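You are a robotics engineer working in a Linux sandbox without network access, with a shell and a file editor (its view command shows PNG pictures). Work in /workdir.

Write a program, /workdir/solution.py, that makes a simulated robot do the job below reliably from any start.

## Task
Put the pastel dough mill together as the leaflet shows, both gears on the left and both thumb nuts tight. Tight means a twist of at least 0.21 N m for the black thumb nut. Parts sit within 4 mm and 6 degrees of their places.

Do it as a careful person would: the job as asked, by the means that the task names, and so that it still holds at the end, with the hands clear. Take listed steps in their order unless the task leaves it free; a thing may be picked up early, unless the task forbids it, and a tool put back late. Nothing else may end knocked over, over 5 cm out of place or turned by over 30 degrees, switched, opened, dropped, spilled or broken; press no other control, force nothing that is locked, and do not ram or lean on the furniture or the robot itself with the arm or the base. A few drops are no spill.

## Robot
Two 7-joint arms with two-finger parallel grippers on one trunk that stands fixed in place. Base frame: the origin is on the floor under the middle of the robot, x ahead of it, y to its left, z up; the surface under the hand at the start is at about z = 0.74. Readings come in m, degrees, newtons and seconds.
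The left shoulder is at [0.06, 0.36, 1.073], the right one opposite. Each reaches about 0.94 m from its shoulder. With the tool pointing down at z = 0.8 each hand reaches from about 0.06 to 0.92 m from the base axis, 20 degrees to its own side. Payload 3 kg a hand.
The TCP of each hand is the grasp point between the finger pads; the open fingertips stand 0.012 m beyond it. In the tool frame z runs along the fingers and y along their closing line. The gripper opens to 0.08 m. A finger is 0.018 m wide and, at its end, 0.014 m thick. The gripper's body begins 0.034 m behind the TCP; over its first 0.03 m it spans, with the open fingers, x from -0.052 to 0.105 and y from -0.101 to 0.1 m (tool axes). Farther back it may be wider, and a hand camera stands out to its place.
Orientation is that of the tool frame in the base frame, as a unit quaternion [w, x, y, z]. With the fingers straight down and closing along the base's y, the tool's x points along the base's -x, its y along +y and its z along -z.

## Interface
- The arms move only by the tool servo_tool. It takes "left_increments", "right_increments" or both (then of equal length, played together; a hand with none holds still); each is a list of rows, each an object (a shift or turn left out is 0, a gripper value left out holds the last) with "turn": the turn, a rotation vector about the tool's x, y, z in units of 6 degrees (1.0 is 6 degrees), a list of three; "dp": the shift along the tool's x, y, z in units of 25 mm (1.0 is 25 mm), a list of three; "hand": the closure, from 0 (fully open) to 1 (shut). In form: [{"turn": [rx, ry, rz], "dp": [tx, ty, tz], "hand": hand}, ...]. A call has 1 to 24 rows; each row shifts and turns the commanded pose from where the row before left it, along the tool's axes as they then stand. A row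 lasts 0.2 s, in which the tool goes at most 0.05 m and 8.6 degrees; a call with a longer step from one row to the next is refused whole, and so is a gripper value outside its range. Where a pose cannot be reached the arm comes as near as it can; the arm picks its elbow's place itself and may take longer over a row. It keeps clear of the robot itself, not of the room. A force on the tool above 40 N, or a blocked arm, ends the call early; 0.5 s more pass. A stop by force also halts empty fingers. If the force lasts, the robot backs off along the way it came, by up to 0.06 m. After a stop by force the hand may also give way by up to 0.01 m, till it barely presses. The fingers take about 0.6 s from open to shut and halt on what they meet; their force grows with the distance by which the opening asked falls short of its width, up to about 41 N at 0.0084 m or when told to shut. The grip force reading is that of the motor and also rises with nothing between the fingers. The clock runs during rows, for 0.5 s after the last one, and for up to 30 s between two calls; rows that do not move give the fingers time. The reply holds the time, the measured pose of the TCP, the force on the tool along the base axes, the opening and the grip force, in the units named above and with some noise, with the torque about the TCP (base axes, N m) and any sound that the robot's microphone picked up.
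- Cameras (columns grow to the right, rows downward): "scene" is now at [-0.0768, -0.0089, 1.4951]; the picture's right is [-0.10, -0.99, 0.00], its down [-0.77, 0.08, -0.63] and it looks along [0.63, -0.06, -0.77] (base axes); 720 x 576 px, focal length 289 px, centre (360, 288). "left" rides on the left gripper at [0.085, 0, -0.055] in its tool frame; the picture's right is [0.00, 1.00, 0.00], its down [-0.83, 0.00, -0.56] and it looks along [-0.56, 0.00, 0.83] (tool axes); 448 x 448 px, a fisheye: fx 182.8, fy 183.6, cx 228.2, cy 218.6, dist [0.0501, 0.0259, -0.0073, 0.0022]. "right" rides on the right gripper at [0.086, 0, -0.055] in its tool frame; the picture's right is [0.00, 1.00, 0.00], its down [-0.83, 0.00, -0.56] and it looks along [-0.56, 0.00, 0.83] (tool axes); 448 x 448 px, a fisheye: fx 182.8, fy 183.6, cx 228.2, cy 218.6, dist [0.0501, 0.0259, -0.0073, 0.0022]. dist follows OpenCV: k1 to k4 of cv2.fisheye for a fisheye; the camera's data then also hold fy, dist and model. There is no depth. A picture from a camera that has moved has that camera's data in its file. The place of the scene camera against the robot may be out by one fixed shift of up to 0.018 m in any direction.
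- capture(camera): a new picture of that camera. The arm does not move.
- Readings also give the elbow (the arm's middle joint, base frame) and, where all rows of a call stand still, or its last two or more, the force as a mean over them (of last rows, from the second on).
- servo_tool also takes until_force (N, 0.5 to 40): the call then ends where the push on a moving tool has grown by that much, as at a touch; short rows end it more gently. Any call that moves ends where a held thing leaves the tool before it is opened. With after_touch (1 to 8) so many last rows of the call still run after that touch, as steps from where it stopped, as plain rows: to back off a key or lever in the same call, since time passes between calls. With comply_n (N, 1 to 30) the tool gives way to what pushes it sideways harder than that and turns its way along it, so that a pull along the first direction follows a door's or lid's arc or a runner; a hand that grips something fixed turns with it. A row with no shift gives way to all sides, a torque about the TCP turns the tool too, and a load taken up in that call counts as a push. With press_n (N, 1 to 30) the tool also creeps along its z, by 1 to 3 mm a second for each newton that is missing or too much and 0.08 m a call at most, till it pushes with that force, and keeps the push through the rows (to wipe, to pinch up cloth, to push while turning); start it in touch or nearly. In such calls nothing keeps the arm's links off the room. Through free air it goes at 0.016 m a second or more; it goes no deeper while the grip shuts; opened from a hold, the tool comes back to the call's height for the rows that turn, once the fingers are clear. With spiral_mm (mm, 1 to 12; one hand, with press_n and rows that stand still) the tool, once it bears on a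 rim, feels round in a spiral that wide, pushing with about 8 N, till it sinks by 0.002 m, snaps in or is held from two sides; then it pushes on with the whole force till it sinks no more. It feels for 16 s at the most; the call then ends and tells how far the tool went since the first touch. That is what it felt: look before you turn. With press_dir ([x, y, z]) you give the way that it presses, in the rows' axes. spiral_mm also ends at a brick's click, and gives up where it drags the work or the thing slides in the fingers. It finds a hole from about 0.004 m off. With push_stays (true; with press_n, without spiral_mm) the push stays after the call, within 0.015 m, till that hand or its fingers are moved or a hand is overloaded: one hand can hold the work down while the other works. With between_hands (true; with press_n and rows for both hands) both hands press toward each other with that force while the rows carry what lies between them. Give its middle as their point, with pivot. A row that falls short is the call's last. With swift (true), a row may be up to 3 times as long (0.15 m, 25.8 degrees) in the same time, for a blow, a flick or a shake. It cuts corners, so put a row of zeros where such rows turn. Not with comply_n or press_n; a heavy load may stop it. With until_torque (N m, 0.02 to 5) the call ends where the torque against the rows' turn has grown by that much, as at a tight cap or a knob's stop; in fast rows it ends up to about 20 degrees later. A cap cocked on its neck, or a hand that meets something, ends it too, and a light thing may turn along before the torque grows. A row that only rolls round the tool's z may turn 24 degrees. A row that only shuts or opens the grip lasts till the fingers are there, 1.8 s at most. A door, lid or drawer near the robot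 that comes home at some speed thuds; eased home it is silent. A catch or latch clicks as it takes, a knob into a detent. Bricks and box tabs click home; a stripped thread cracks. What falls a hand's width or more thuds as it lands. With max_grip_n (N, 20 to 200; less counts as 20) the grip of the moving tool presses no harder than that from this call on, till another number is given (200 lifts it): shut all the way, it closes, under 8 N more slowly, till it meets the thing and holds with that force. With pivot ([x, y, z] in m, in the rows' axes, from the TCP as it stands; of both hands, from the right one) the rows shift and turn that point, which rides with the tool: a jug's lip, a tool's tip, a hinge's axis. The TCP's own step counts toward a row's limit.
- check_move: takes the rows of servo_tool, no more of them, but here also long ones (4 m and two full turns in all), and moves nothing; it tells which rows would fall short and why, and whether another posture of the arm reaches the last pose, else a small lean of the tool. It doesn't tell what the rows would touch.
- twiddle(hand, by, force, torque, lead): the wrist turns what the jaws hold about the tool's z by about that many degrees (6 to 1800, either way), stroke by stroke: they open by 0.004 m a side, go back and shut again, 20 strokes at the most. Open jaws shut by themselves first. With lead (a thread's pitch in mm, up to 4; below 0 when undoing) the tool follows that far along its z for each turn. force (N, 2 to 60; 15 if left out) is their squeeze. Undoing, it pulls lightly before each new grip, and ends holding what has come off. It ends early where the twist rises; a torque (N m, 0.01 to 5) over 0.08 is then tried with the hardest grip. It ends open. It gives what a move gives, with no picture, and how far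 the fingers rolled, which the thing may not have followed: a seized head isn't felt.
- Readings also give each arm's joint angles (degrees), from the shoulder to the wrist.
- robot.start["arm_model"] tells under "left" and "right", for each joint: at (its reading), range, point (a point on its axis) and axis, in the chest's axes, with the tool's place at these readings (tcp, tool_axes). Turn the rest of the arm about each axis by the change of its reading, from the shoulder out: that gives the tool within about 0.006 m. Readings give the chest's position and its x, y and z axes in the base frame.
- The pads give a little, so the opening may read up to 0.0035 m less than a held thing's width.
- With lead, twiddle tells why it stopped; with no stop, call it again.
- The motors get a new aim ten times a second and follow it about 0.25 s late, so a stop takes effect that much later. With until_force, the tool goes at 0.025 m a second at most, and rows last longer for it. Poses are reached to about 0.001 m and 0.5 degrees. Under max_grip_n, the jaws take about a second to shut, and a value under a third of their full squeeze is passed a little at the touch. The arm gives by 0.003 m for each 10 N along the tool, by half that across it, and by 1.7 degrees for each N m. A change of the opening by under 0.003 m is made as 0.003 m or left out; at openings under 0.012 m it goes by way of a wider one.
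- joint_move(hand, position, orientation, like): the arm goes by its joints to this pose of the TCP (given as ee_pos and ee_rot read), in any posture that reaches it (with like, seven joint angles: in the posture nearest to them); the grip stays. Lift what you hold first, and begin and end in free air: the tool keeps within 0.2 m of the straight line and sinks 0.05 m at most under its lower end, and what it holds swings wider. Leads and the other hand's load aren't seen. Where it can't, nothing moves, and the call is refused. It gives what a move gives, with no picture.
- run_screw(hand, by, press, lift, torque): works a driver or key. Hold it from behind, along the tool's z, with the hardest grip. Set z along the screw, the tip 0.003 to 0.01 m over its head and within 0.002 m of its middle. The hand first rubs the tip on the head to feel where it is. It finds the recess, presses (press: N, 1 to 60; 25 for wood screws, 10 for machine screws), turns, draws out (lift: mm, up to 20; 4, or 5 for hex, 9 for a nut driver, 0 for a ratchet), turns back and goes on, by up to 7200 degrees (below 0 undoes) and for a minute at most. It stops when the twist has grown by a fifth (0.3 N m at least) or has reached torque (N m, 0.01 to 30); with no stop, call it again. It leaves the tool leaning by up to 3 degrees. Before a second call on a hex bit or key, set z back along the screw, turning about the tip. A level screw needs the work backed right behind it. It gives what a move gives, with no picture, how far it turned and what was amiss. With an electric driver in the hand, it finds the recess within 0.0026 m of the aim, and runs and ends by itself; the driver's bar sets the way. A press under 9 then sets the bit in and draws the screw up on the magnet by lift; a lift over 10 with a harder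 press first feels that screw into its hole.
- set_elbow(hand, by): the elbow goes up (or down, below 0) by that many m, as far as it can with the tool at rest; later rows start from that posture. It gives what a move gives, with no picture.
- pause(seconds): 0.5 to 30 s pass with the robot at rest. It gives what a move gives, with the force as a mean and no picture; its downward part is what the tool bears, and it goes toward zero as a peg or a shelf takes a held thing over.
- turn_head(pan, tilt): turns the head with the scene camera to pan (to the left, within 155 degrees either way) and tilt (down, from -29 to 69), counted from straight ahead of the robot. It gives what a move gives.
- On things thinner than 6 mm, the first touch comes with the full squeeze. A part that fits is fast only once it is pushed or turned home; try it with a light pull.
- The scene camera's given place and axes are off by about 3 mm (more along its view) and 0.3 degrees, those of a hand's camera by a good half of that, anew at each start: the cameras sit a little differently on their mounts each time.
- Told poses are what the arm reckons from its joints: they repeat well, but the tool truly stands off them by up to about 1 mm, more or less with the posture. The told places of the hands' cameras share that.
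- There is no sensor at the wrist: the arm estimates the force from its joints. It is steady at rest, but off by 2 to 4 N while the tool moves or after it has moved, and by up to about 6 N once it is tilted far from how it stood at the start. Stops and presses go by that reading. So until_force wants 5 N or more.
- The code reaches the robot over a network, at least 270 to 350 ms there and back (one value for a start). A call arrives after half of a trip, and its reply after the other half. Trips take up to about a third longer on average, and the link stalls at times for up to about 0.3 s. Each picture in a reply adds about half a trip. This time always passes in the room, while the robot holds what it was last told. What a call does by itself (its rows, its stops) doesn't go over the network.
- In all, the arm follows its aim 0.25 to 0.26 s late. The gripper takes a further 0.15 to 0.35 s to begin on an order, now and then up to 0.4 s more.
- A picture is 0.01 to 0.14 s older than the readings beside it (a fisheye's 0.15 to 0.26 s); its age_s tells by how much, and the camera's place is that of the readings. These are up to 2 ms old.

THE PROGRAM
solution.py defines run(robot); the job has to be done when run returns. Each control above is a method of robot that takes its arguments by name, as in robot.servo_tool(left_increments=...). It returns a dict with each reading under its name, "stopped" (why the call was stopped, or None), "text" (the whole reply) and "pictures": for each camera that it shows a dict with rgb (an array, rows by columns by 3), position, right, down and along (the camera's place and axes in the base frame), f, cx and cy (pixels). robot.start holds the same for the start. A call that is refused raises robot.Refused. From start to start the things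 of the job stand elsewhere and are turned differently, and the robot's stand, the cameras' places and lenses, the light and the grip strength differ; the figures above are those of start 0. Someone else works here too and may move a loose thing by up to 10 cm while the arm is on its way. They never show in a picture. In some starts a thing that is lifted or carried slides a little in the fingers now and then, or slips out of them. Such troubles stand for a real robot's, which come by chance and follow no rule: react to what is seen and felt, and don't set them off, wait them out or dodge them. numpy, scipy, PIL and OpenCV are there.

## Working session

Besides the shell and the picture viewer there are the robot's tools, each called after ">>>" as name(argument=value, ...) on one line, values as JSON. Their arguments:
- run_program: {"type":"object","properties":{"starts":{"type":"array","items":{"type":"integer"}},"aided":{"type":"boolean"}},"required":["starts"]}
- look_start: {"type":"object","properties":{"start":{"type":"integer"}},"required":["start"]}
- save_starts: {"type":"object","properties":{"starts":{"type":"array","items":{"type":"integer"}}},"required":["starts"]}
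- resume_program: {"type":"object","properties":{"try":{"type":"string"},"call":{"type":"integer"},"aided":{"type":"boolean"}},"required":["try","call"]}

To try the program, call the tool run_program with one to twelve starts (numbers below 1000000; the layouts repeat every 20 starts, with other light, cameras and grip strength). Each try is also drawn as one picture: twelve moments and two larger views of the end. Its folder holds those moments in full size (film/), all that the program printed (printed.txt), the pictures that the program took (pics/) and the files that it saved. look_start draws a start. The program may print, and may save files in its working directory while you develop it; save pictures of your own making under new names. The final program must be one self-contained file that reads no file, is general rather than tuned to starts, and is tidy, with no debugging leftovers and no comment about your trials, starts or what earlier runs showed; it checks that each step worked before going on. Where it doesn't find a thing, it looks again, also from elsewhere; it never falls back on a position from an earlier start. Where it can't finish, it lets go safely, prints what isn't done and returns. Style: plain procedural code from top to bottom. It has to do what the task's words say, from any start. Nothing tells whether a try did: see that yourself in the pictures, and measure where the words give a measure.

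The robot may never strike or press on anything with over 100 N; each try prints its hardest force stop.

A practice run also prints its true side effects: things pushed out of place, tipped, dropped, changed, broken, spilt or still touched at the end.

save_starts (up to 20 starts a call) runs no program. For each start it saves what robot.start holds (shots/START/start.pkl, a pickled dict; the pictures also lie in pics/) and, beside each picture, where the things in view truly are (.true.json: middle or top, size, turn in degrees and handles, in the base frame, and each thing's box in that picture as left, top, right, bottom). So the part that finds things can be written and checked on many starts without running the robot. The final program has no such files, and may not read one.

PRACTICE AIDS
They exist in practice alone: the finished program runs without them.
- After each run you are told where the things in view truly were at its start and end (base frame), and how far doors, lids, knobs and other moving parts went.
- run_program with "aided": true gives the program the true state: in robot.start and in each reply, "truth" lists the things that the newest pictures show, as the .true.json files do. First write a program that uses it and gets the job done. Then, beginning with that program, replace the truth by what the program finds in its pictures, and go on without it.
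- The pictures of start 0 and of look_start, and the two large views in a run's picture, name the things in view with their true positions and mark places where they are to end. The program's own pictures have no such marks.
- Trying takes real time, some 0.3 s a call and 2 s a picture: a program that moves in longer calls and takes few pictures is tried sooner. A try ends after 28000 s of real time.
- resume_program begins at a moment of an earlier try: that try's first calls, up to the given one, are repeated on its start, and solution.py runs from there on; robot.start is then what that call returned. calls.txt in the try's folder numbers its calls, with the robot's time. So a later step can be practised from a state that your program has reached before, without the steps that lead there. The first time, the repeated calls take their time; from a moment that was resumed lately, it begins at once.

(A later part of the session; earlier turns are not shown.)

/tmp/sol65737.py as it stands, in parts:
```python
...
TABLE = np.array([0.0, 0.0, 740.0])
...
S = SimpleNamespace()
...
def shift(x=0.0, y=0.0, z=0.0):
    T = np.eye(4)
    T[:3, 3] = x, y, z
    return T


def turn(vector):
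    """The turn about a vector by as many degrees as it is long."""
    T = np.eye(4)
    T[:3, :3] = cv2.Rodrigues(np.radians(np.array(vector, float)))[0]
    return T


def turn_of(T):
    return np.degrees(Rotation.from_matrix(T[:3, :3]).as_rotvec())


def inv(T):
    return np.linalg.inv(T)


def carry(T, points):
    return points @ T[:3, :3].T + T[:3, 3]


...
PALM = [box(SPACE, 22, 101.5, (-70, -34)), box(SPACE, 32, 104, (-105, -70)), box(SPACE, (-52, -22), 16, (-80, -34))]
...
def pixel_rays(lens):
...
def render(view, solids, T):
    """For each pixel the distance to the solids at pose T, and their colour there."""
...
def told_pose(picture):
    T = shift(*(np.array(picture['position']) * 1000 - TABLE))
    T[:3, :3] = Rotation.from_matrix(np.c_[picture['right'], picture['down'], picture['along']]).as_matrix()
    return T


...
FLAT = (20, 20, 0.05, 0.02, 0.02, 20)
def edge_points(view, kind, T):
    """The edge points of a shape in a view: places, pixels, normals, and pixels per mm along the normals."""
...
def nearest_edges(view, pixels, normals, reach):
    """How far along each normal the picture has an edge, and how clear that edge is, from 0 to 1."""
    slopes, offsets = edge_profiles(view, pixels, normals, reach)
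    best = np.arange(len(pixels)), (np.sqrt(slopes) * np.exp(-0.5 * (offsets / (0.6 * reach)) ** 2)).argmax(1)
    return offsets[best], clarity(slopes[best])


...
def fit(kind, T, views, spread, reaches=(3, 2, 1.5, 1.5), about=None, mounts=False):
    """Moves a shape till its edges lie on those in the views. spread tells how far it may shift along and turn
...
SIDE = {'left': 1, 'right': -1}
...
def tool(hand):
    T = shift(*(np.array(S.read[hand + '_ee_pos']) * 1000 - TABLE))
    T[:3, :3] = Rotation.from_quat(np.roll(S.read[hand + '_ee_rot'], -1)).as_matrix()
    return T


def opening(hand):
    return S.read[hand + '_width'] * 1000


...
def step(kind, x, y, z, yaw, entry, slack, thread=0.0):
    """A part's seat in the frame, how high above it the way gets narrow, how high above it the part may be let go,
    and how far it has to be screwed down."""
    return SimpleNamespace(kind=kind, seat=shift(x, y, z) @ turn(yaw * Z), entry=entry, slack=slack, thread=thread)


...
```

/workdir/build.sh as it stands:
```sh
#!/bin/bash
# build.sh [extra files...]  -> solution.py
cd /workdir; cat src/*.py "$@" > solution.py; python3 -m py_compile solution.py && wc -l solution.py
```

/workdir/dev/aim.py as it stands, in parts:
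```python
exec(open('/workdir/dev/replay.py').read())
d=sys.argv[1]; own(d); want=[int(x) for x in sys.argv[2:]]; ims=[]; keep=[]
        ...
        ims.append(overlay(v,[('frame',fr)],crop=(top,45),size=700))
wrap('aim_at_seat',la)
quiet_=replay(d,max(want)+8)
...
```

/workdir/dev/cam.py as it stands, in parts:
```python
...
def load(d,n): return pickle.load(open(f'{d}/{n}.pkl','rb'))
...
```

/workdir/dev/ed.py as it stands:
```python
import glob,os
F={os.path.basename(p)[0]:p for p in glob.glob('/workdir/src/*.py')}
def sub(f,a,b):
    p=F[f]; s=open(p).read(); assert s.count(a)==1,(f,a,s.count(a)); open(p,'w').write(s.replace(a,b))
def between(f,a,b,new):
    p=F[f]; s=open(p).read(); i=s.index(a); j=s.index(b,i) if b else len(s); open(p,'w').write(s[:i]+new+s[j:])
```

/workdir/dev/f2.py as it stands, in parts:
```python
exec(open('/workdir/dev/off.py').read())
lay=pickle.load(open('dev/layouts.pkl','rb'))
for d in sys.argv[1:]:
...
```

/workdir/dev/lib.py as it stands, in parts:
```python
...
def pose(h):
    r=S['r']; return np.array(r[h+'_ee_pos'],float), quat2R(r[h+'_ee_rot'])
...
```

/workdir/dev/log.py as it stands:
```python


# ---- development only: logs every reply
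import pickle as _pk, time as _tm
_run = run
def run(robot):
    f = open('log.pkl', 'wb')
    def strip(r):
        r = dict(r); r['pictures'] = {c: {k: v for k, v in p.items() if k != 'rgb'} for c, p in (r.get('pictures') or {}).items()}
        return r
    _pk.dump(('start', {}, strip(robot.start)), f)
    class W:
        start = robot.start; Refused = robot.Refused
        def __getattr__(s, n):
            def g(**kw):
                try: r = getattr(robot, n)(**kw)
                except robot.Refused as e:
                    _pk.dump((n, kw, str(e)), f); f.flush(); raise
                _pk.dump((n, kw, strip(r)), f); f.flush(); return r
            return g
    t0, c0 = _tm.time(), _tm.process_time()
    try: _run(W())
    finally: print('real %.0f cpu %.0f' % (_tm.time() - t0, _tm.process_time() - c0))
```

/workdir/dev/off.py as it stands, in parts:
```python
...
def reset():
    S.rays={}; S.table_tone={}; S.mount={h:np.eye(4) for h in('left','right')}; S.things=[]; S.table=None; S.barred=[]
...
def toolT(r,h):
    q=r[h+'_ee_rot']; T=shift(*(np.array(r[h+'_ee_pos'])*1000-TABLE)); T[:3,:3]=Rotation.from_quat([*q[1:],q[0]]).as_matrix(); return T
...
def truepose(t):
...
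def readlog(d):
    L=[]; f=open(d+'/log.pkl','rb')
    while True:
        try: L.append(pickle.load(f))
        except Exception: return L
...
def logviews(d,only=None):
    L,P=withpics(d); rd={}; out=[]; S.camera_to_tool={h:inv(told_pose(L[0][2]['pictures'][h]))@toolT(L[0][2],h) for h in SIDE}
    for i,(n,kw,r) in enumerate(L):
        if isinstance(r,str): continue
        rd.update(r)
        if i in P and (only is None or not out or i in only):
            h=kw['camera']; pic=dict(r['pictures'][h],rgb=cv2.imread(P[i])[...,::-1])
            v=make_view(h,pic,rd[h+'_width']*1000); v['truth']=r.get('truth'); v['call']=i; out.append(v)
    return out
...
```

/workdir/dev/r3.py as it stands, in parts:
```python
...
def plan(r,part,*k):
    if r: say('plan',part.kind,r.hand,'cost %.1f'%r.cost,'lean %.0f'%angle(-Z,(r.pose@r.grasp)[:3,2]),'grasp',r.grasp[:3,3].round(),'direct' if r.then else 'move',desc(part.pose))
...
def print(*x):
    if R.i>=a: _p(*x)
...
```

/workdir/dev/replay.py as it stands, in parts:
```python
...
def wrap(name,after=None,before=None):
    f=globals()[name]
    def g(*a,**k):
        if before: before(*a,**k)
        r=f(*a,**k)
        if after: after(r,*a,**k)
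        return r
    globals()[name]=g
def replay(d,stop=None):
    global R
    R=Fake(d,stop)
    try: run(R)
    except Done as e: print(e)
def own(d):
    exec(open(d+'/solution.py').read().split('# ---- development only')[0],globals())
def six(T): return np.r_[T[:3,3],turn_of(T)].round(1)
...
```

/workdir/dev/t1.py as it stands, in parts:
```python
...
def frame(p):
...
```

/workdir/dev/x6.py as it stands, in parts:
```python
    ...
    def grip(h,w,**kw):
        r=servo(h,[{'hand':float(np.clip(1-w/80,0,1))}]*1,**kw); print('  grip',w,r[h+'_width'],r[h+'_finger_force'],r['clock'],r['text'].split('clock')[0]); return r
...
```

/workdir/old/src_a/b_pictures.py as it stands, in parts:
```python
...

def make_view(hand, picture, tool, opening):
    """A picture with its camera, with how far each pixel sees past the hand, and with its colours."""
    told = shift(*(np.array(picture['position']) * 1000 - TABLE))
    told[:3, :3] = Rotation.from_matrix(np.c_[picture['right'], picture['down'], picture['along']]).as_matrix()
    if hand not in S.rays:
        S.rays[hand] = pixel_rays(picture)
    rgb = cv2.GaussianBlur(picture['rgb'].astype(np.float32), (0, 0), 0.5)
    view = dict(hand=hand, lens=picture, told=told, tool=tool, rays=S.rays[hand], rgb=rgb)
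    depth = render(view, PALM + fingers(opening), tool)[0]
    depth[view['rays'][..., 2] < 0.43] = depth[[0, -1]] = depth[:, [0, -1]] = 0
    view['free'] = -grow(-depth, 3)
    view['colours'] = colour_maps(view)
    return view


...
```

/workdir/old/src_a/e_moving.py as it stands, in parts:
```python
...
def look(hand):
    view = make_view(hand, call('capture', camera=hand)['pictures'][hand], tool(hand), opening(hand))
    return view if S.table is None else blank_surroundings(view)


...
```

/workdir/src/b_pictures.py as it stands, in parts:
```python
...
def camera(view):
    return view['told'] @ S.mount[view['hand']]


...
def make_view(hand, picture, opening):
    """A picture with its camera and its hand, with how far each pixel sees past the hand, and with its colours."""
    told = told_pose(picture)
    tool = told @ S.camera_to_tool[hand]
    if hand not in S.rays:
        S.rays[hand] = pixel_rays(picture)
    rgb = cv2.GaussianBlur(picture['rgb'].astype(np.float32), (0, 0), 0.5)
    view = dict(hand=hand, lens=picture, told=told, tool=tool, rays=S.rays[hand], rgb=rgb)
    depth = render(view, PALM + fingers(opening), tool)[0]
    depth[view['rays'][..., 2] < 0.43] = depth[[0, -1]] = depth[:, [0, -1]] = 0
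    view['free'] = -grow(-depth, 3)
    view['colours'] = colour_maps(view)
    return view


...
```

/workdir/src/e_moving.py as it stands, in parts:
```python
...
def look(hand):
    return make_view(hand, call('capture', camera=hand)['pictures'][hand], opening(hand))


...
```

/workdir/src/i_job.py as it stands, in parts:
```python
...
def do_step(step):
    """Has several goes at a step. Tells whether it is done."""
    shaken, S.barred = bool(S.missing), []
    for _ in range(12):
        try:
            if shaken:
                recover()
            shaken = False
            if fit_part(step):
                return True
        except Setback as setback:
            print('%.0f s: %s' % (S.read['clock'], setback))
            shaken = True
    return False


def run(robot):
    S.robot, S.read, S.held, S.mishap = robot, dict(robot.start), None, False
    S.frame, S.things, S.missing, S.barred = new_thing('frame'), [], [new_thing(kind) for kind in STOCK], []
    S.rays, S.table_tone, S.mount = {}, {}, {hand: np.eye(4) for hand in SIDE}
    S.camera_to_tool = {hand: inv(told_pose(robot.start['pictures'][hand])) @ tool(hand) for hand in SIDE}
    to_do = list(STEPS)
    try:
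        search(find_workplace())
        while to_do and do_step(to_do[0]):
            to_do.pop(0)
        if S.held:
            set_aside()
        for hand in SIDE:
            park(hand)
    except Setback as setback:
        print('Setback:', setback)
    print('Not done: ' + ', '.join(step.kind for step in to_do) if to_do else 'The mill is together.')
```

```bash
cd /workdir && cat > dev/aim4.py <<'EOF'
exec(open('/workdir/dev/off.py').read())
for d in sys.argv[1:]:
  L=readlog(d); rd={}; D={h:[] for h in SIDE}
  for i,(n,k,r) in enumerate(L):
    if isinstance(r,str): continue
    rd.update(r)
    for h in ([k['camera']] if n=='capture' else SIDE if n=='start' else []):
        D[h].append((toolT(rd,h),told_pose(r['pictures'][h])))
  for h in SIDE:
    A=np.vstack([np.c_[T[:3,:3],np.eye(3)] for T,C in D[h]]); b=np.concatenate([C[:3,3]-T[:3,3]-T[:3,:3]@(85,0,-55) for T,C in D[h]])
    x=np.linalg.solve(A.T@A+np.diag([.3,.3,.3,0,0,0]),A.T@b); res=(A@x-b).reshape(-1,3)
    rot=np.array([turn_of(inv(T)@C) for T,C in D[h]])
    print(d[-7:],h[0],len(D[h]),'M',x[:3].round(2),'e',x[3:].round(2),'e0',b[:3].round(2),'rms',res.std(0).round(2),'rot',rot.mean(0).round(2),rot.std(0).round(2))
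EOF
python3 dev/aim4.py runs/013_start*; python3 - <<'EOF'
exec(open('/workdir/dev/off.py').read())
L=readlog('/workdir/runs/013_start38'); print(L[3][0],L[3][2].keys(),L[3][2]['text'],L[3][2]['pictures']); print([t for t in L[24][2]['truth'] if t['name']=='frame' or 'mill' in t['name']])
EOF
```

```text
start20 l 59 M [ 0.06  0.   -0.02] e [-0.28  0.25 -0.38] e0 [-0.3  0.4 -0.3] rms [0.14 0.16 0.16] rot [-26.83 -26.77  87.11] [0.09 0.07 0.05]
start20 r 46 M [ 0.07 -0.04 -0.14] e [-0.92  1.07 -0.85] e0 [-0.7   0.83 -0.5 ] rms [0.17 0.17 0.17] rot [-26.81 -26.86  87.09] [0.08 0.09 0.05]
start21 l 59 M [ 0.07  0.   -0.02] e [ 0.21 -0.37 -0.4 ] e0 [-0.11 -0.27 -0.47] rms [0.17 0.18 0.17] rot [-26.81 -26.81  87.09] [0.06 0.05 0.05]
start21 r 51 M [0.15 0.   0.03] e [ 0.61 -1.27 -0.71] e0 [ 0.3 -1.4 -0.7] rms [0.18 0.14 0.17] rot [-26.81 -26.83  87.1 ] [0.06 0.06 0.05]
start23 l 55 M [0.06 0.01 0.01] e [ 0.23 -0.1  -0.29] e0 [ 0.11 -0.09 -0.53] rms [0.15 0.16 0.19] rot [-26.8  -26.79  87.08] [0.05 0.05 0.05]
start23 r 60 M [ 0.1  -0.01 -0.  ] e [ 0.85 -0.4  -0.55] e0 [ 0.8 -0.5 -0.3] rms [0.17 0.19 0.17] rot [-26.8  -26.81  87.08] [0.05 0.05 0.05]
start25 l 62 M [ 0.06 -0.11  0.12] e [ 0.14  0.43 -0.29] e0 [ 0.2  0.5 -0.4] rms [0.19 0.21 0.19] rot [-26.84 -26.81  87.05] [0.08 0.1  0.05]
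start25 r 98 M [0.04 0.03 0.07] e [ 0.28  1.43 -0.73] e0 [ 0.3  1.5 -0.7] rms [0.16 0.2  0.17] rot [-26.78 -26.83  87.06] [0.08 0.11 0.05]
start28 l 81 M [ 0.06  0.   -0.01] e [ 0.25 -0.01 -0.3 ] e0 [ 0.09  0.17 -0.17] rms [0.16 0.18 0.17] rot [-26.8  -26.79  87.11] [0.07 0.06 0.04]
start28 r 44 M [ 0.03 -0.01 -0.09] e [ 0.93 -0.29 -0.62] e0 [ 0.8 -0.4 -0.5] rms [0.19 0.14 0.21] rot [-26.79 -26.83  87.09] [0.07 0.06 0.04]
start32 l 52 M [ 0.08 -0.01 -0.02] e [ 0.31 -0.35 -0.44] e0 [ 0.39 -0.2  -0.27] rms [0.17 0.16 0.19] rot [-26.8  -26.79  87.02] [0.06 0.08 0.05]
start32 r 42 M [ 0.05  0.06 -0.08] e [ 0.86 -1.37 -0.86] e0 [ 1.02 -1.24 -0.86] rms [0.16 0.15 0.16] rot [-26.82 -26.78  87.04] [0.08 0.08 0.04]
start33 l 50 M [0.07 0.03 0.16] e [-0.25  0.09 -0.13] e0 [-0.4 -0.1 -0.3] rms [0.14 0.18 0.19] rot [-26.81 -26.8   87.01] [0.05 0.06 0.04]
start33 r 74 M [ 0.07 -0.02  0.24] e [-0.98  0.33 -0.29] e0 [-1.2  0.4 -0.8] rms [0.18 0.21 0.2 ] rot [-26.79 -26.79  87.01] [0.09 0.08 0.07]
start35 l 38 M [ 0.04  0.03 -0.05] e [ 0.17 -0.35 -0.4 ] e0 [ 0.1 -0.6 -0.5] rms [0.22 0.25 0.2 ] rot [-26.8  -26.82  87.05] [0.1  0.07 0.12]
start35 r 70 M [ 0.1  -0.03  0.01] e [ 0.57 -1.26 -0.69] e0 [ 0.4  -1.27 -0.6 ] rms [0.17 0.14 0.2 ] rot [-26.79 -26.77  87.04] [0.08 0.05 0.05]
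start36 l 79 M [ 0.08 -0.03  0.04] e [ 0.03 -0.36 -0.33] e0 [ 0.1 -0.2 -0.4] rms [0.16 0.15 0.17] rot [-26.82 -26.85  87.08] [0.05 0.06 0.04]
start36 r 79 M [ 0.09 -0.01  0.02] e [-0.1  -1.49 -0.71] e0 [-0.4  -1.77 -0.8 ] rms [0.18 0.16 0.17] rot [-26.78 -26.85  87.06] [0.05 0.05 0.04]
start37 l 111 M [0.05 0.01 0.07] e [-0.14  0.26 -0.17] e0 [-0.01  0.1  -0.17] rms [0.17 0.16 0.17] rot [-26.79 -26.77  87.05] [0.06 0.05 0.04]
start37 r 49 M [0.23 0.05 0.03] e [-0.3   0.82 -0.52] e0 [-0.69  0.8  -0.43] rms [0.16 0.18 0.17] rot [-26.83 -26.76  87.05] [0.06 0.05 0.05]
start38 l 71 M [0.09 0.01 0.02] e [-0.37  0.28 -0.38] e0 [-0.5  0.2 -0.4] rms [0.15 0.17 0.17] rot [-26.8  -26.81  87.07] [0.05 0.06 0.05]
start38 r 93 M [ 0.05  0.   -0.  ] e [-1.12  1.08 -0.82] e0 [-1.2  1.3 -0.9] rms [0.17 0.17 0.21] rot [-26.78 -26.8   87.07] [0.05 0.05 0.05]
start39 l 53 M [ 0.09 -0.   -0.08] e [-0.29  0.21 -0.41] e0 [-0.6   0.19 -0.4 ] rms [0.18 0.2  0.21] rot [-26.83 -26.81  87.05] [0.08 0.07 0.05]
start39 r 63 M [ 0.08 -0.04  0.11] e [-0.95  0.94 -0.52] e0 [-1.11  1.2  -0.77] rms [0.16 0.17 0.19] rot [-26.8  -26.83  87.06] [0.09 0.08 0.05]
capture dict_keys(['stopped', 'text', 'taken', 'truth', 'pictures']) taken {'left': {'position': array([0.33, 0.3 , 1.1 ]), 'right': array([-0.,  1.,  0.]), 'down': array([0.83, 0.  , 0.56]), 'along': array([ 0.56,  0.  , -0.83]), 'f': 182.8, 'cx': 228.2, 'cy': 218.6, 'fy': 183.6, 'dist': array([ 0.05,  0.03, -0.01,  0.  ]), 'model': 'fisheye', 'age_s': 0.166}}
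[]
```

```bash
cd /workdir && cat > dev/aim5.py <<'EOF'
exec(open('/workdir/dev/off.py').read())
LAY=pickle.load(open('dev/layouts.pkl','rb'))
for d in sys.argv[1:]:
    reset(); L=readlog(d); caps=[i for i,(n,k,r) in enumerate(L) if n=='capture'][:12]
    V=logviews(d,set(caps)); 
    tr=[t for v in V for t in v['truth'] or [] if 'frame' in t['name'] or 'mill' in t['name']]
    T0=truepose(tr[0])[1]
    e={h:told_pose(L[0][2]['pictures'][h])[:3,3]-carry(toolT(L[0][2],h),np.array([85,0,-55.])) for h in SIDE}
    for name,k in (('told',0),('read',1)):
        S.mount={h:np.eye(4) for h in SIDE}
        W=[dict(v,told=shift(*-k*e[v['hand']])@v['told']) for v in V]
        T=fit('frame',T0,W,FLAT,(8,6,4,3,2)); T=fit('frame',T,W,FLAT,(8,6,4,3,2,2,1.5,1.5,1.5),mounts=True)
        rs=[]
        for v in W:
            _,px,nr,_=edge_points(v,'frame',T); o,c=nearest_edges(v,px,nr,1.5); rs.append(np.sqrt((c*o*o).sum()/c.sum()))
        per=[(fit('frame',T,[v],FLAT,(2,1.5,1.5))-T)[:2,3] for v in W]
        print(d[-7:],name,'err',(T-T0)[:3,3].round(2),'rms %.3f'%np.mean(rs),'scatter %.2f'%np.sqrt(np.mean(np.square(per))),{h[0]:six_ for h in SIDE for six_ in [np.r_[S.mount[h][:3,3],turn_of(S.mount[h])].round(1)]})
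EOF
python3 - <<'EOF'
exec(open('/workdir/dev/off.py').read())
L=readlog('/workdir/runs/013_start38'); print([(t['name']) for t in L[24][2]['truth']]); print(L[24][2]['truth'][0])
EOF
python3 dev/aim5.py runs/013_start*
```

```text
['flour pan', 'bottom bearing', 'bottom bearing', 'hand wheel roller', 'spacer block', 'spacer block', 'plain roller', 'top bearing', 'top bearing', 'top plate', 'black thumb nut', 'black thumb nut', 'wooden rest', 'roller rest']
{'name': 'flour pan', 'centre': [0.582, 0.177, 0.751], 'size': [0.11, 0.056, 0.022], 'yaw': -120.0, 'tilt': 0, 'foot_top_z': [0.74, 0.762]}Traceback (most recent call last):
  File "/workdir/dev/aim5.py", line 7, in <module>
    T0=truepose(tr[0])[1]
                ~~^^^
IndexError: list index out of range
```

```bash
cd /workdir && cat > dev/aim5.py <<'EOF'
exec(open('/workdir/dev/off.py').read())
for d in sys.argv[1:]:
    reset(); L=readlog(d); caps=[i for i,(n,k,r) in enumerate(L) if n=='capture'][:12]
    V=logviews(d,set(caps)); 
    tr=[t for n,k,r in L[-60:] if not isinstance(r,str) for t in r.get('truth') or [] if t['name']=='top plate']
    if not tr or tr[-1]['centre'][2]<0.86: continue
    c=np.array(tr[-1]['centre'])*1000-TABLE; T0=shift(c[0],c[1],0)@turn(((tr[-1]['yaw'])%180-90)*Z)
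    e={h:told_pose(L[0][2]['pictures'][h])[:3,3]-carry(toolT(L[0][2],h),np.array([85,0,-55.])) for h in SIDE}
    for name,k in (('told',0),('read',1),('twice',2)):
        S.mount={h:np.eye(4) for h in SIDE}
        W=[dict(v,told=shift(*-k*e[v['hand']])@v['told']) for v in V]
        T=fit('frame',T0,W,FLAT,(8,6,4,3,2)); T=fit('frame',T,W,FLAT,(8,6,4,3,2,2,1.5,1.5,1.5),mounts=True)
        rs=[]
        for v in W:
            _,px,nr,_=edge_points(v,'frame',T); o,c=nearest_edges(v,px,nr,1.5); rs.append(np.sqrt((c*o*o).sum()/c.sum()))
        per=[(fit('frame',T,[v],FLAT,(2,1.5,1.5))-T)[:2,3] for v in W]
        print(d[-7:],name,'err',(T-T0)[:3,3].round(2),'rms %.3f'%np.mean(rs),'scatter %.2f'%np.sqrt(np.mean(np.square(per))),*[np.r_[S.mount[h][:3,3],turn_of(S.mount[h])].round(1) for h in SIDE])
EOF
python3 dev/aim5.py runs/013_start*
```

```text
start20 told err [ 0.62  0.92 -0.15] rms 0.531 scatter 0.27 [-0.2  1.8 -1.4 -0.3  0.3 -0.1] [-0.6 -0.   0.3 -0.1  0.2 -0.3]
start20 read err [ 1.11  0.29 -0.1 ] rms 0.519 scatter 0.26 [-0.1  1.9 -1.  -0.3  0.2 -0.2] [-0.7 -0.1  0.7 -0.1  0.2 -0.3]
start20 twice err [ 1.6  -0.32 -0.04] rms 0.529 scatter 0.29 [ 0.   1.9 -0.8 -0.3  0.2 -0.2] [-0.7 -0.4  1.  -0.1  0.2 -0.3]
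start21 told err [-1.12 -0.89 -0.18] rms 0.531 scatter 0.39 [ 1.7  1.3 -2.4  0.   0.  -0.1] [-0.3 -1.2 -0.  -0.1  0.4  0. ]
start21 read err [-1.17 -0.14 -0.09] rms 0.520 scatter 0.35 [ 1.5  0.6 -2.5 -0.   0.1 -0.1] [-0.1 -1.8  0.4 -0.2  0.3  0. ]
start21 twice err [-1.2   0.46 -0.01] rms 0.551 scatter 0.43 [ 1.3  0.2 -2.4 -0.1  0.2 -0. ] [ 0.2 -2.9  0.8 -0.3  0.2  0. ]
start23 told err [-0.05  0.97 -0.22] rms 0.525 scatter 0.29 [-0.5  0.3 -1.3  0.3 -0.1 -0. ] [-0.3  0.7 -1.8 -0.2  0.   0. ]
start23 read err [-0.49  1.17 -0.14] rms 0.540 scatter 0.33 [-0.5  0.1 -1.   0.3 -0.1 -0. ] [-0.4  0.4 -1.5 -0.3  0.   0. ]
start23 twice err [-0.78  1.38 -0.08] rms 0.570 scatter 0.42 [-0.4 -0.3 -0.8  0.3 -0.1  0. ] [-1.  -0.3 -1.2 -0.4  0.1  0.1]
start25 told err [-0.4   0.74 -0.35] rms 0.523 scatter 0.30 [-2.4  1.  -3.2 -0.2  0.3  0. ] [ 2.2  1.8 -3.4 -0.2 -0.   0. ]
start25 read err [-0.68 -0.27 -0.33] rms 0.508 scatter 0.26 [-2.2  1.2 -2.7 -0.1  0.3 -0. ] [ 2.   1.9 -2.6 -0.1  0.   0. ]
start25 twice err [-0.98 -1.29 -0.32] rms 0.524 scatter 0.33 [-2.3  1.1 -2.2 -0.   0.2 -0.1] [ 2.   1.7 -2.  -0.   0.1  0.1]
start28 told err [-0.09 -0.51 -0.1 ] rms 0.592 scatter 0.43 [-0.6 -0.2  0.  -0.4  0.2 -0. ] [ 1.1  0.8  1.  -0.1 -0.1 -0. ]
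start28 read err [-0.49 -0.4  -0.06] rms 0.567 scatter 0.38 [-0.9 -0.2 -0.2 -0.4  0.2  0. ] [ 1.3  0.5  1.5 -0.1 -0.2 -0. ]
start28 twice err [-0.89 -0.32 -0.03] rms 0.568 scatter 0.41 [-1.  -0.5 -0.4 -0.4  0.3  0.1] [ 1.4 -0.   2.  -0.2 -0.2 -0. ]
start32 told err [ 0.28 -0.41 -0.29] rms 0.609 scatter 0.47 [ 0.8  0.7 -3.1 -0.3 -0.   0. ] [-0.2  1.7 -3.9  0.2  0.2  0.2]
start32 read err [-0.27  0.14 -0.33] rms 0.572 scatter 0.36 [ 0.8  0.3 -3.1 -0.3  0.   0. ] [ 0.1  1.2 -2.9  0.1  0.1  0.1]
start32 twice err [-0.9   0.73 -0.28] rms 0.570 scatter 0.35 [ 0.5 -0.  -3.2 -0.3  0.1  0.1] [ 0.4  0.4 -2.6  0.  -0.   0.1]
start33 told err [-0.23 -0.28 -0.31] rms 0.508 scatter 0.29 [ 0.8  1.3 -0.1  0.  -0.1  0.2] [-1.1  1.1 -3.4 -0.2  0.1  0.2]
start33 read err [ 0.51 -0.4  -0.28] rms 0.514 scatter 0.32 [ 0.8  1.3  0.2  0.  -0.1  0.2] [-1.1  0.9 -2.7 -0.1  0.1  0.2]
start33 twice err [ 1.24 -0.47 -0.22] rms 0.555 scatter 0.44 [ 0.9  1.2  0.7 -0.  -0.2  0.2] [-1.3  0.6 -2.2 -0.   0.2  0.1]
start35 told err [ 1.3  -0.19 -0.21] rms 0.527 scatter 0.39 [ 0.   0.4 -0.9  0.   0.1  0.2] [-1.4 -1.  -3.8 -0.1  0.2 -0. ]
start35 read err [ 1.09  0.67 -0.14] rms 0.492 scatter 0.28 [ 0.2  0.4 -0.5  0.1  0.1  0.2] [-1.5 -1.  -3.2 -0.1  0.2 -0. ]
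start35 twice err [ 0.86  1.57 -0.04] rms 0.474 scatter 0.23 [ 0.2  0.1 -0.2  0.1  0.1  0.3] [-1.5 -1.3 -2.8 -0.1  0.1 -0. ]
start38 told err [-1.39 -0.72 -0.2 ] rms 0.513 scatter 0.32 [ 0.6  0.5 -2.1 -0.   0.2  0.1] [ 2.3 -0.  -2.  -0.4  0.1 -0. ]
start38 read err [-0.7  -1.28 -0.19] rms 0.479 scatter 0.22 [ 0.7  0.6 -1.6  0.   0.1  0. ] [ 2.4 -0.1 -1.3 -0.3  0.2 -0. ]
start38 twice err [ 0.07 -1.92 -0.12] rms 0.509 scatter 0.32 [ 0.7  0.7 -1.1  0.   0.1  0. ] [ 2.5 -0.5 -0.7 -0.2  0.3  0. ]
start39 told err [-1.74 -0.4  -0.19] rms 0.536 scatter 0.36 [ 0.4  0.5 -2.4 -0.1  0.2  0.3] [ 1.4  0.9 -2.1 -0.3  0.  -0.3]
start39 read err [-0.94 -1.06 -0.21] rms 0.500 scatter 0.26 [ 0.7  0.7 -1.7 -0.1  0.1  0.2] [ 1.3  0.9 -1.3 -0.2  0.1 -0.3]
start39 twice err [-0.11 -1.74 -0.18] rms 0.511 scatter 0.30 [ 0.7  0.9 -1.2  0.   0.1  0.1] [ 1.4  0.6 -0.7 -0.2  0.1 -0.3]
```

```bash
cd /workdir && cat > dev/ins2.py <<'EOF'
"""insertion stats with the camera taken from the tool reading"""
exec(open('/workdir/dev/replay.py').read())
for d in sys.argv[1:]:
    own(d); st={}
    mv=make_view
    def make_view(hand,picture,op):
        T=tool(hand)@inv(S.camera_to_tool[hand])
        return mv(hand,dict(picture,position=(T[:3,3]+TABLE)/1000,right=T[:3,0],down=T[:3,1],along=T[:3,2]),op)
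    def pu(r,part,plan):
        st['n']=0
        print(d[-7:],R.i,part.hand[0],'pick',part.kind[:8],six(inv(inv(plan.grasp))@part.grip) if 0 else six(part.grip@plan.grasp),flush=True)
    wrap('pick_up',pu)
    def la(r,step,views):
        p=S.held; st['n']+=1
        if st['n']==2: print(d[-7:],R.i,'   aim',p.kind[:8],'seat',six(inv(S.frame.pose@step.seat)@r)[[0,1,2,5]],'part-seat',six(inv(r)@tool(p.hand)@p.grip))
    wrap('aim_at_seat',la)
    replay(d)
    print({h:six(S.mount[h]) for h in SIDE})
EOF
(python3 dev/ins2.py runs/013_start2{0,1,3,5,8} > /tmp/i1.txt 2>&1 &) ; python3 dev/ins2.py runs/013_start3{2,3,5,8,9} > /tmp/i2.txt 2>&1; sleep 15; cat /tmp/i1.txt /tmp/i2.txt | grep -v ' s: ' | grep -E 'bottom|spacer|top be|diverg' | cut -c6-
```

```text
20 74 l pick bottom b [-0.6  0.1 -0.3  0.2 -0.3  0.3]
20 79    aim bottom b seat [-0.  -0.1 -0.1 -0.1] part-seat [ 0.5  0.4 97.7  0.1 -0.2 -0.1]
20 101 l pick bottom b [-1.   0.2 -0.3  0.1  0.2  0.6]
20 106    aim bottom b seat [-0.   0.4  0.7 -0.1] part-seat [ 0.4 -0.4 98.7  0.2 -0.4  0.1]
ged at 121: servo_tool vs logged capture
21 70 l pick bottom b [ 0.4  0.  -0.8  0.3 -0.1  0.1]
ged at 72: check_move vs logged capture
23 70 l pick bottom b [-0.   0.1 -1.6 -0.2 -0.5  0.8]
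23 76    aim bottom b seat [0.4 0.4 0.2 0.1] part-seat [-0.7  0.7 97.8  0.2 -0.1  0.4]
ged at 90: servo_tool vs logged capture
25 68 l pick bottom b [-0.6  0.2  0.5 -0.  -0.1  1. ]
25 73    aim bottom b seat [ 0.   0.1 -0.4  0. ] part-seat [ 0.6  0.2 98.4  0.1 -0.4  0.5]
25 95 l pick bottom b [-0.4  0.3 -0.7  0.  -0.   0.1]
25 101    aim bottom b seat [-0.   0.3  0.4  0. ] part-seat [ 0.3 -0.6 97.9  0.1 -0.2 -0.3]
ged at 144: servo_tool vs logged capture
28 71 l pick bottom b [ 0.3  0.2 -1.5 -0.   0.1 -0.2]
28 94 r pick bottom b [ 0.5  0.3 -4.6  0.4  0.1 -0.8]
28 112 r pick bottom b [-0.4  0.2  0.1 -0.4  0.1  0.6]
28 118    aim bottom b seat [0.5 0.2 0.5 0.1] part-seat [ 2.6 -0.  96.8 -0.1  0.1  0. ]
28 157 l pick bottom b [ 0.   0.3 -0.7  0.4 -0.2  0.1]
28 179 l pick bottom b [ 0.6  0.2 -0.1  0.3  0.   0.3]
ged at 196: servo_tool vs logged capture
ged at 59: servo_tool vs logged capture
33 86 r pick bottom b [ 1.9 -0.1 -0.5 -0.1 -0.3  0.3]
33 92    aim bottom b seat [ 0.3 -0.2 -0.1  0. ] part-seat [-0.4 -0.3 98.3  0.1 -0.1  0.3]
33 114 r pick bottom b [ 0.4 -0.1 -1.6 -0.2  0.   0.1]
33 132 r pick bottom b [ 0.2 -0.1 -0.2 -0.3 -0.   0. ]
33 138    aim bottom b seat [0.5 0.4 0.5 0. ] part-seat [-1.   0.9 98.4  0.   0.   0.1]
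33 212 l pick spacer b [ 0.1  0.1 -0.5  0.2 -0.   0.3]
33 217    aim spacer b seat [ 0.3 -0.5  0.8 -0.1] part-seat [-1.2  0.3 75.6 -0.1  0.3 -0.2]
33 239 l pick spacer b [-0.3  0.2 -0.4 -0.1  0.1 -0. ]
33 245    aim spacer b seat [-0.4  0.3  0.4 -0.1] part-seat [-0.4  0.2 76.3  0.3  0.2 -0.1]
33 297 l pick top bear [-0.2  0.3 -0.4 -0.  -0.  -1.2]
ged at 299: check_move vs logged servo_tool
35 67 l pick bottom b [-0.2 -0.   0.1 -0.  -0.1 -0.3]
35 72    aim bottom b seat [ 0.2  0.6  0.6 -0.1] part-seat [ 0.4  0.1 99.1  0.   0.1 -0.6]
35 109 l pick bottom b [ 0.4 -0.1 -0.4 -0.3  0.   0.1]
35 115    aim bottom b seat [0.1 0.3 0.2 0.1] part-seat [ 0.   0.2 98.9 -0.  -0.2  0.2]
35 167 l pick spacer b [ 0.4 -0.1 -0.7 -0.4 -0.1 -0. ]
35 172    aim spacer b seat [ 0.   0.1 -0.5  0. ] part-seat [-0.5  0.4 75.6  0.1  0.1 -0.1]
35 196 r pick spacer b [-0.4  0.2 -0.9  0.1 -0.1  1.2]
35 202    aim spacer b seat [-0.2 -0.1  0.5 -0. ] part-seat [-0.4 -0.5 75.7  0.   0.1 -0.9]
ged at 242: servo_tool vs logged capture
38 70 l pick bottom b [ 0.1  0.1 -0.5 -0.1 -0.1  0.1]
38 76    aim bottom b seat [ 0.3 -0.2 -0.4 -0. ] part-seat [-0.8 -0.2 98.7  0.   0.  -0. ]
38 99 r pick bottom b [ 0.4 -0.  -0.1 -0.3  0.2 -0.2]
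38 105    aim bottom b seat [ 0.1  0.3  0.2 -0. ] part-seat [-2.7  2.2 97.7  0.2  0.1 -0.1]
ged at 178: check_move vs logged servo_tool
ged at 38: servo_tool vs logged check_move
```

```bash
cd /workdir && python3 - <<'EOF'
exec(open('/workdir/dev/ed.py').read())
sub('b',"    return view['told'] @ S.mount[view['hand']]","    return view['tool'] @ S.mount[view['hand']]")
between('b','def make_view','    depth = render(view, PALM','''def make_view(hand, picture, tool, opening):
    """A picture with the pose of its hand, with how far each pixel sees past that hand, and with its colours."""
    if hand not in S.rays:
        S.rays[hand] = pixel_rays(picture)
    rgb = cv2.GaussianBlur(picture['rgb'].astype(np.float32), (0, 0), 0.5)
    view = dict(hand=hand, lens=picture, tool=tool, rays=S.rays[hand], rgb=rgb)
''')
sub('e',"['pictures'][hand], opening(hand))","['pictures'][hand], tool(hand), opening(hand))")
sub('i',"""    S.rays, S.table_tone, S.mount = {}, {}, {hand: np.eye(4) for hand in SIDE}
    S.camera_to_tool = {hand: inv(told_pose(robot.start['pictures'][hand])) @ tool(hand) for hand in SIDE}
""","""    S.rays, S.table_tone = {}, {}
    S.mount = {hand: inv(tool(hand)) @ told_pose(robot.start['pictures'][hand]) for hand in SIDE}
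""")
sub('i',"range(12)","range(15)")
s=open('dev/off.py').read()
s=s.replace("S.camera_to_tool={h:inv(told_pose(L[0][2]['pictures'][h]))@toolT(L[0][2],h) for h in SIDE}","S.mount={h:inv(toolT(L[0][2],h))@told_pose(L[0][2]['pictures'][h]) for h in SIDE}")
s=s.replace("v=make_view(h,pic,rd[h+'_width']*1000)","v=make_view(h,pic,toolT(rd,h),rd[h+'_width']*1000)")
open('dev/off.py','w').write(s)
EOF
grep -n "told\|camera_to_tool" src/*.py; ./build.sh dev/log.py; cat > /tmp/smoke.py <<'EOF'
exec(open('/workdir/dev/replay.py').read())
for d in sys.argv[1:]:
    replay(d,60); print(d,[(t.kind,t.pose[:3,3].round().tolist()) for t in S.things],[t.kind for t in S.missing])
EOF
python3 /tmp/smoke.py runs/013_start36 runs/013_start37 runs/013_start38
```

```text
src/b_pictures.py:97:def told_pose(picture):
src/i_job.py:47:    S.mount = {hand: inv(tool(hand)) @ told_pose(robot.start['pictures'][hand]) for hand in SIDE}
1431 solution.py
diverged at 31: check_move vs logged servo_tool
runs/013_start36 [('frame', [458.0, 50.0, 0.0]), ('leaflet', [658.0, 341.0, 5.0]), ('top plate', [307.0, 35.0, 15.0]), ('plate rest', [307.0, 35.0, 1.0]), ('hand wheel roller', [562.0, 34.0, 27.0]), ('plain roller', [420.0, -251.0, 40.0]), ('roller rest', [460.0, -251.0, 0.0]), ('flour pan', [578.0, 296.0, -0.0]), ('thumb nut', [265.0, -155.0, 0.0]), ('thumb nut', [304.0, -225.0, 0.0]), ('top bearing', [333.0, 436.0, 0.0]), ('top bearing', [317.0, 230.0, -0.0]), ('bottom bearing', [385.0, 367.0, 0.0]), ('bottom bearing', [448.0, 443.0, -0.0]), ('spacer block', [373.0, 284.0, 0.0]), ('spacer block', [313.0, 280.0, 0.0])] []
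diverged at 31: check_move vs logged servo_tool
runs/013_start37 [('frame', [608.0, 100.0, -0.0]), ('leaflet', [828.0, 332.0, 5.0]), ('top plate', [454.0, 99.0, 14.0]), ('plate rest', [454.0, 99.0, -0.0]), ('hand wheel roller', [833.0, -100.0, 28.0]), ('plain roller', [538.0, -138.0, 39.0]), ('roller rest', [578.0, -137.0, -0.0]), ('flour pan', [750.0, 291.0, -0.0]), ('thumb nut', [456.0, -90.0, 0.0]), ('thumb nut', [456.0, -266.0, 0.0]), ('top bearing', [439.0, 249.0, 0.0]), ('top bearing', [560.0, 329.0, 0.0]), ('bottom bearing', [609.0, 272.0, -0.0]), ('bottom bearing', [426.0, 401.0, -0.0]), ('spacer block', [601.0, 456.0, -0.0]), ('spacer block', [495.0, 327.0, -0.0])] []
end
runs/013_start38 [('frame', [458.0, -50.0, -0.0]), ('leaflet', [667.0, 247.0, 5.0]), ('top plate', [286.0, -35.0, 14.0]), ('plate rest', [286.0, -35.0, 0.0]), ('hand wheel roller', [660.0, -245.0, 28.0]), ('plain roller', [401.0, -268.0, 40.0]), ('roller rest', [441.0, -266.0, -0.0]), ('thumb nut', [324.0, -254.0, 0.0]), ('thumb nut', [319.0, -382.0, 0.0]), ('top bearing', [408.0, 265.0, 0.0]), ('top bearing', [342.0, 253.0, 0.0]), ('bottom bearing', [566.0, 2.0, -0.0]), ('bottom bearing', [604.0, -111.0, 0.0]), ('spacer block', [345.0, 106.0, -0.0]), ('spacer block', [474.0, 260.0, 0.0]), ('flour pan', [458.0, -50.0, 8.0])] []
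```

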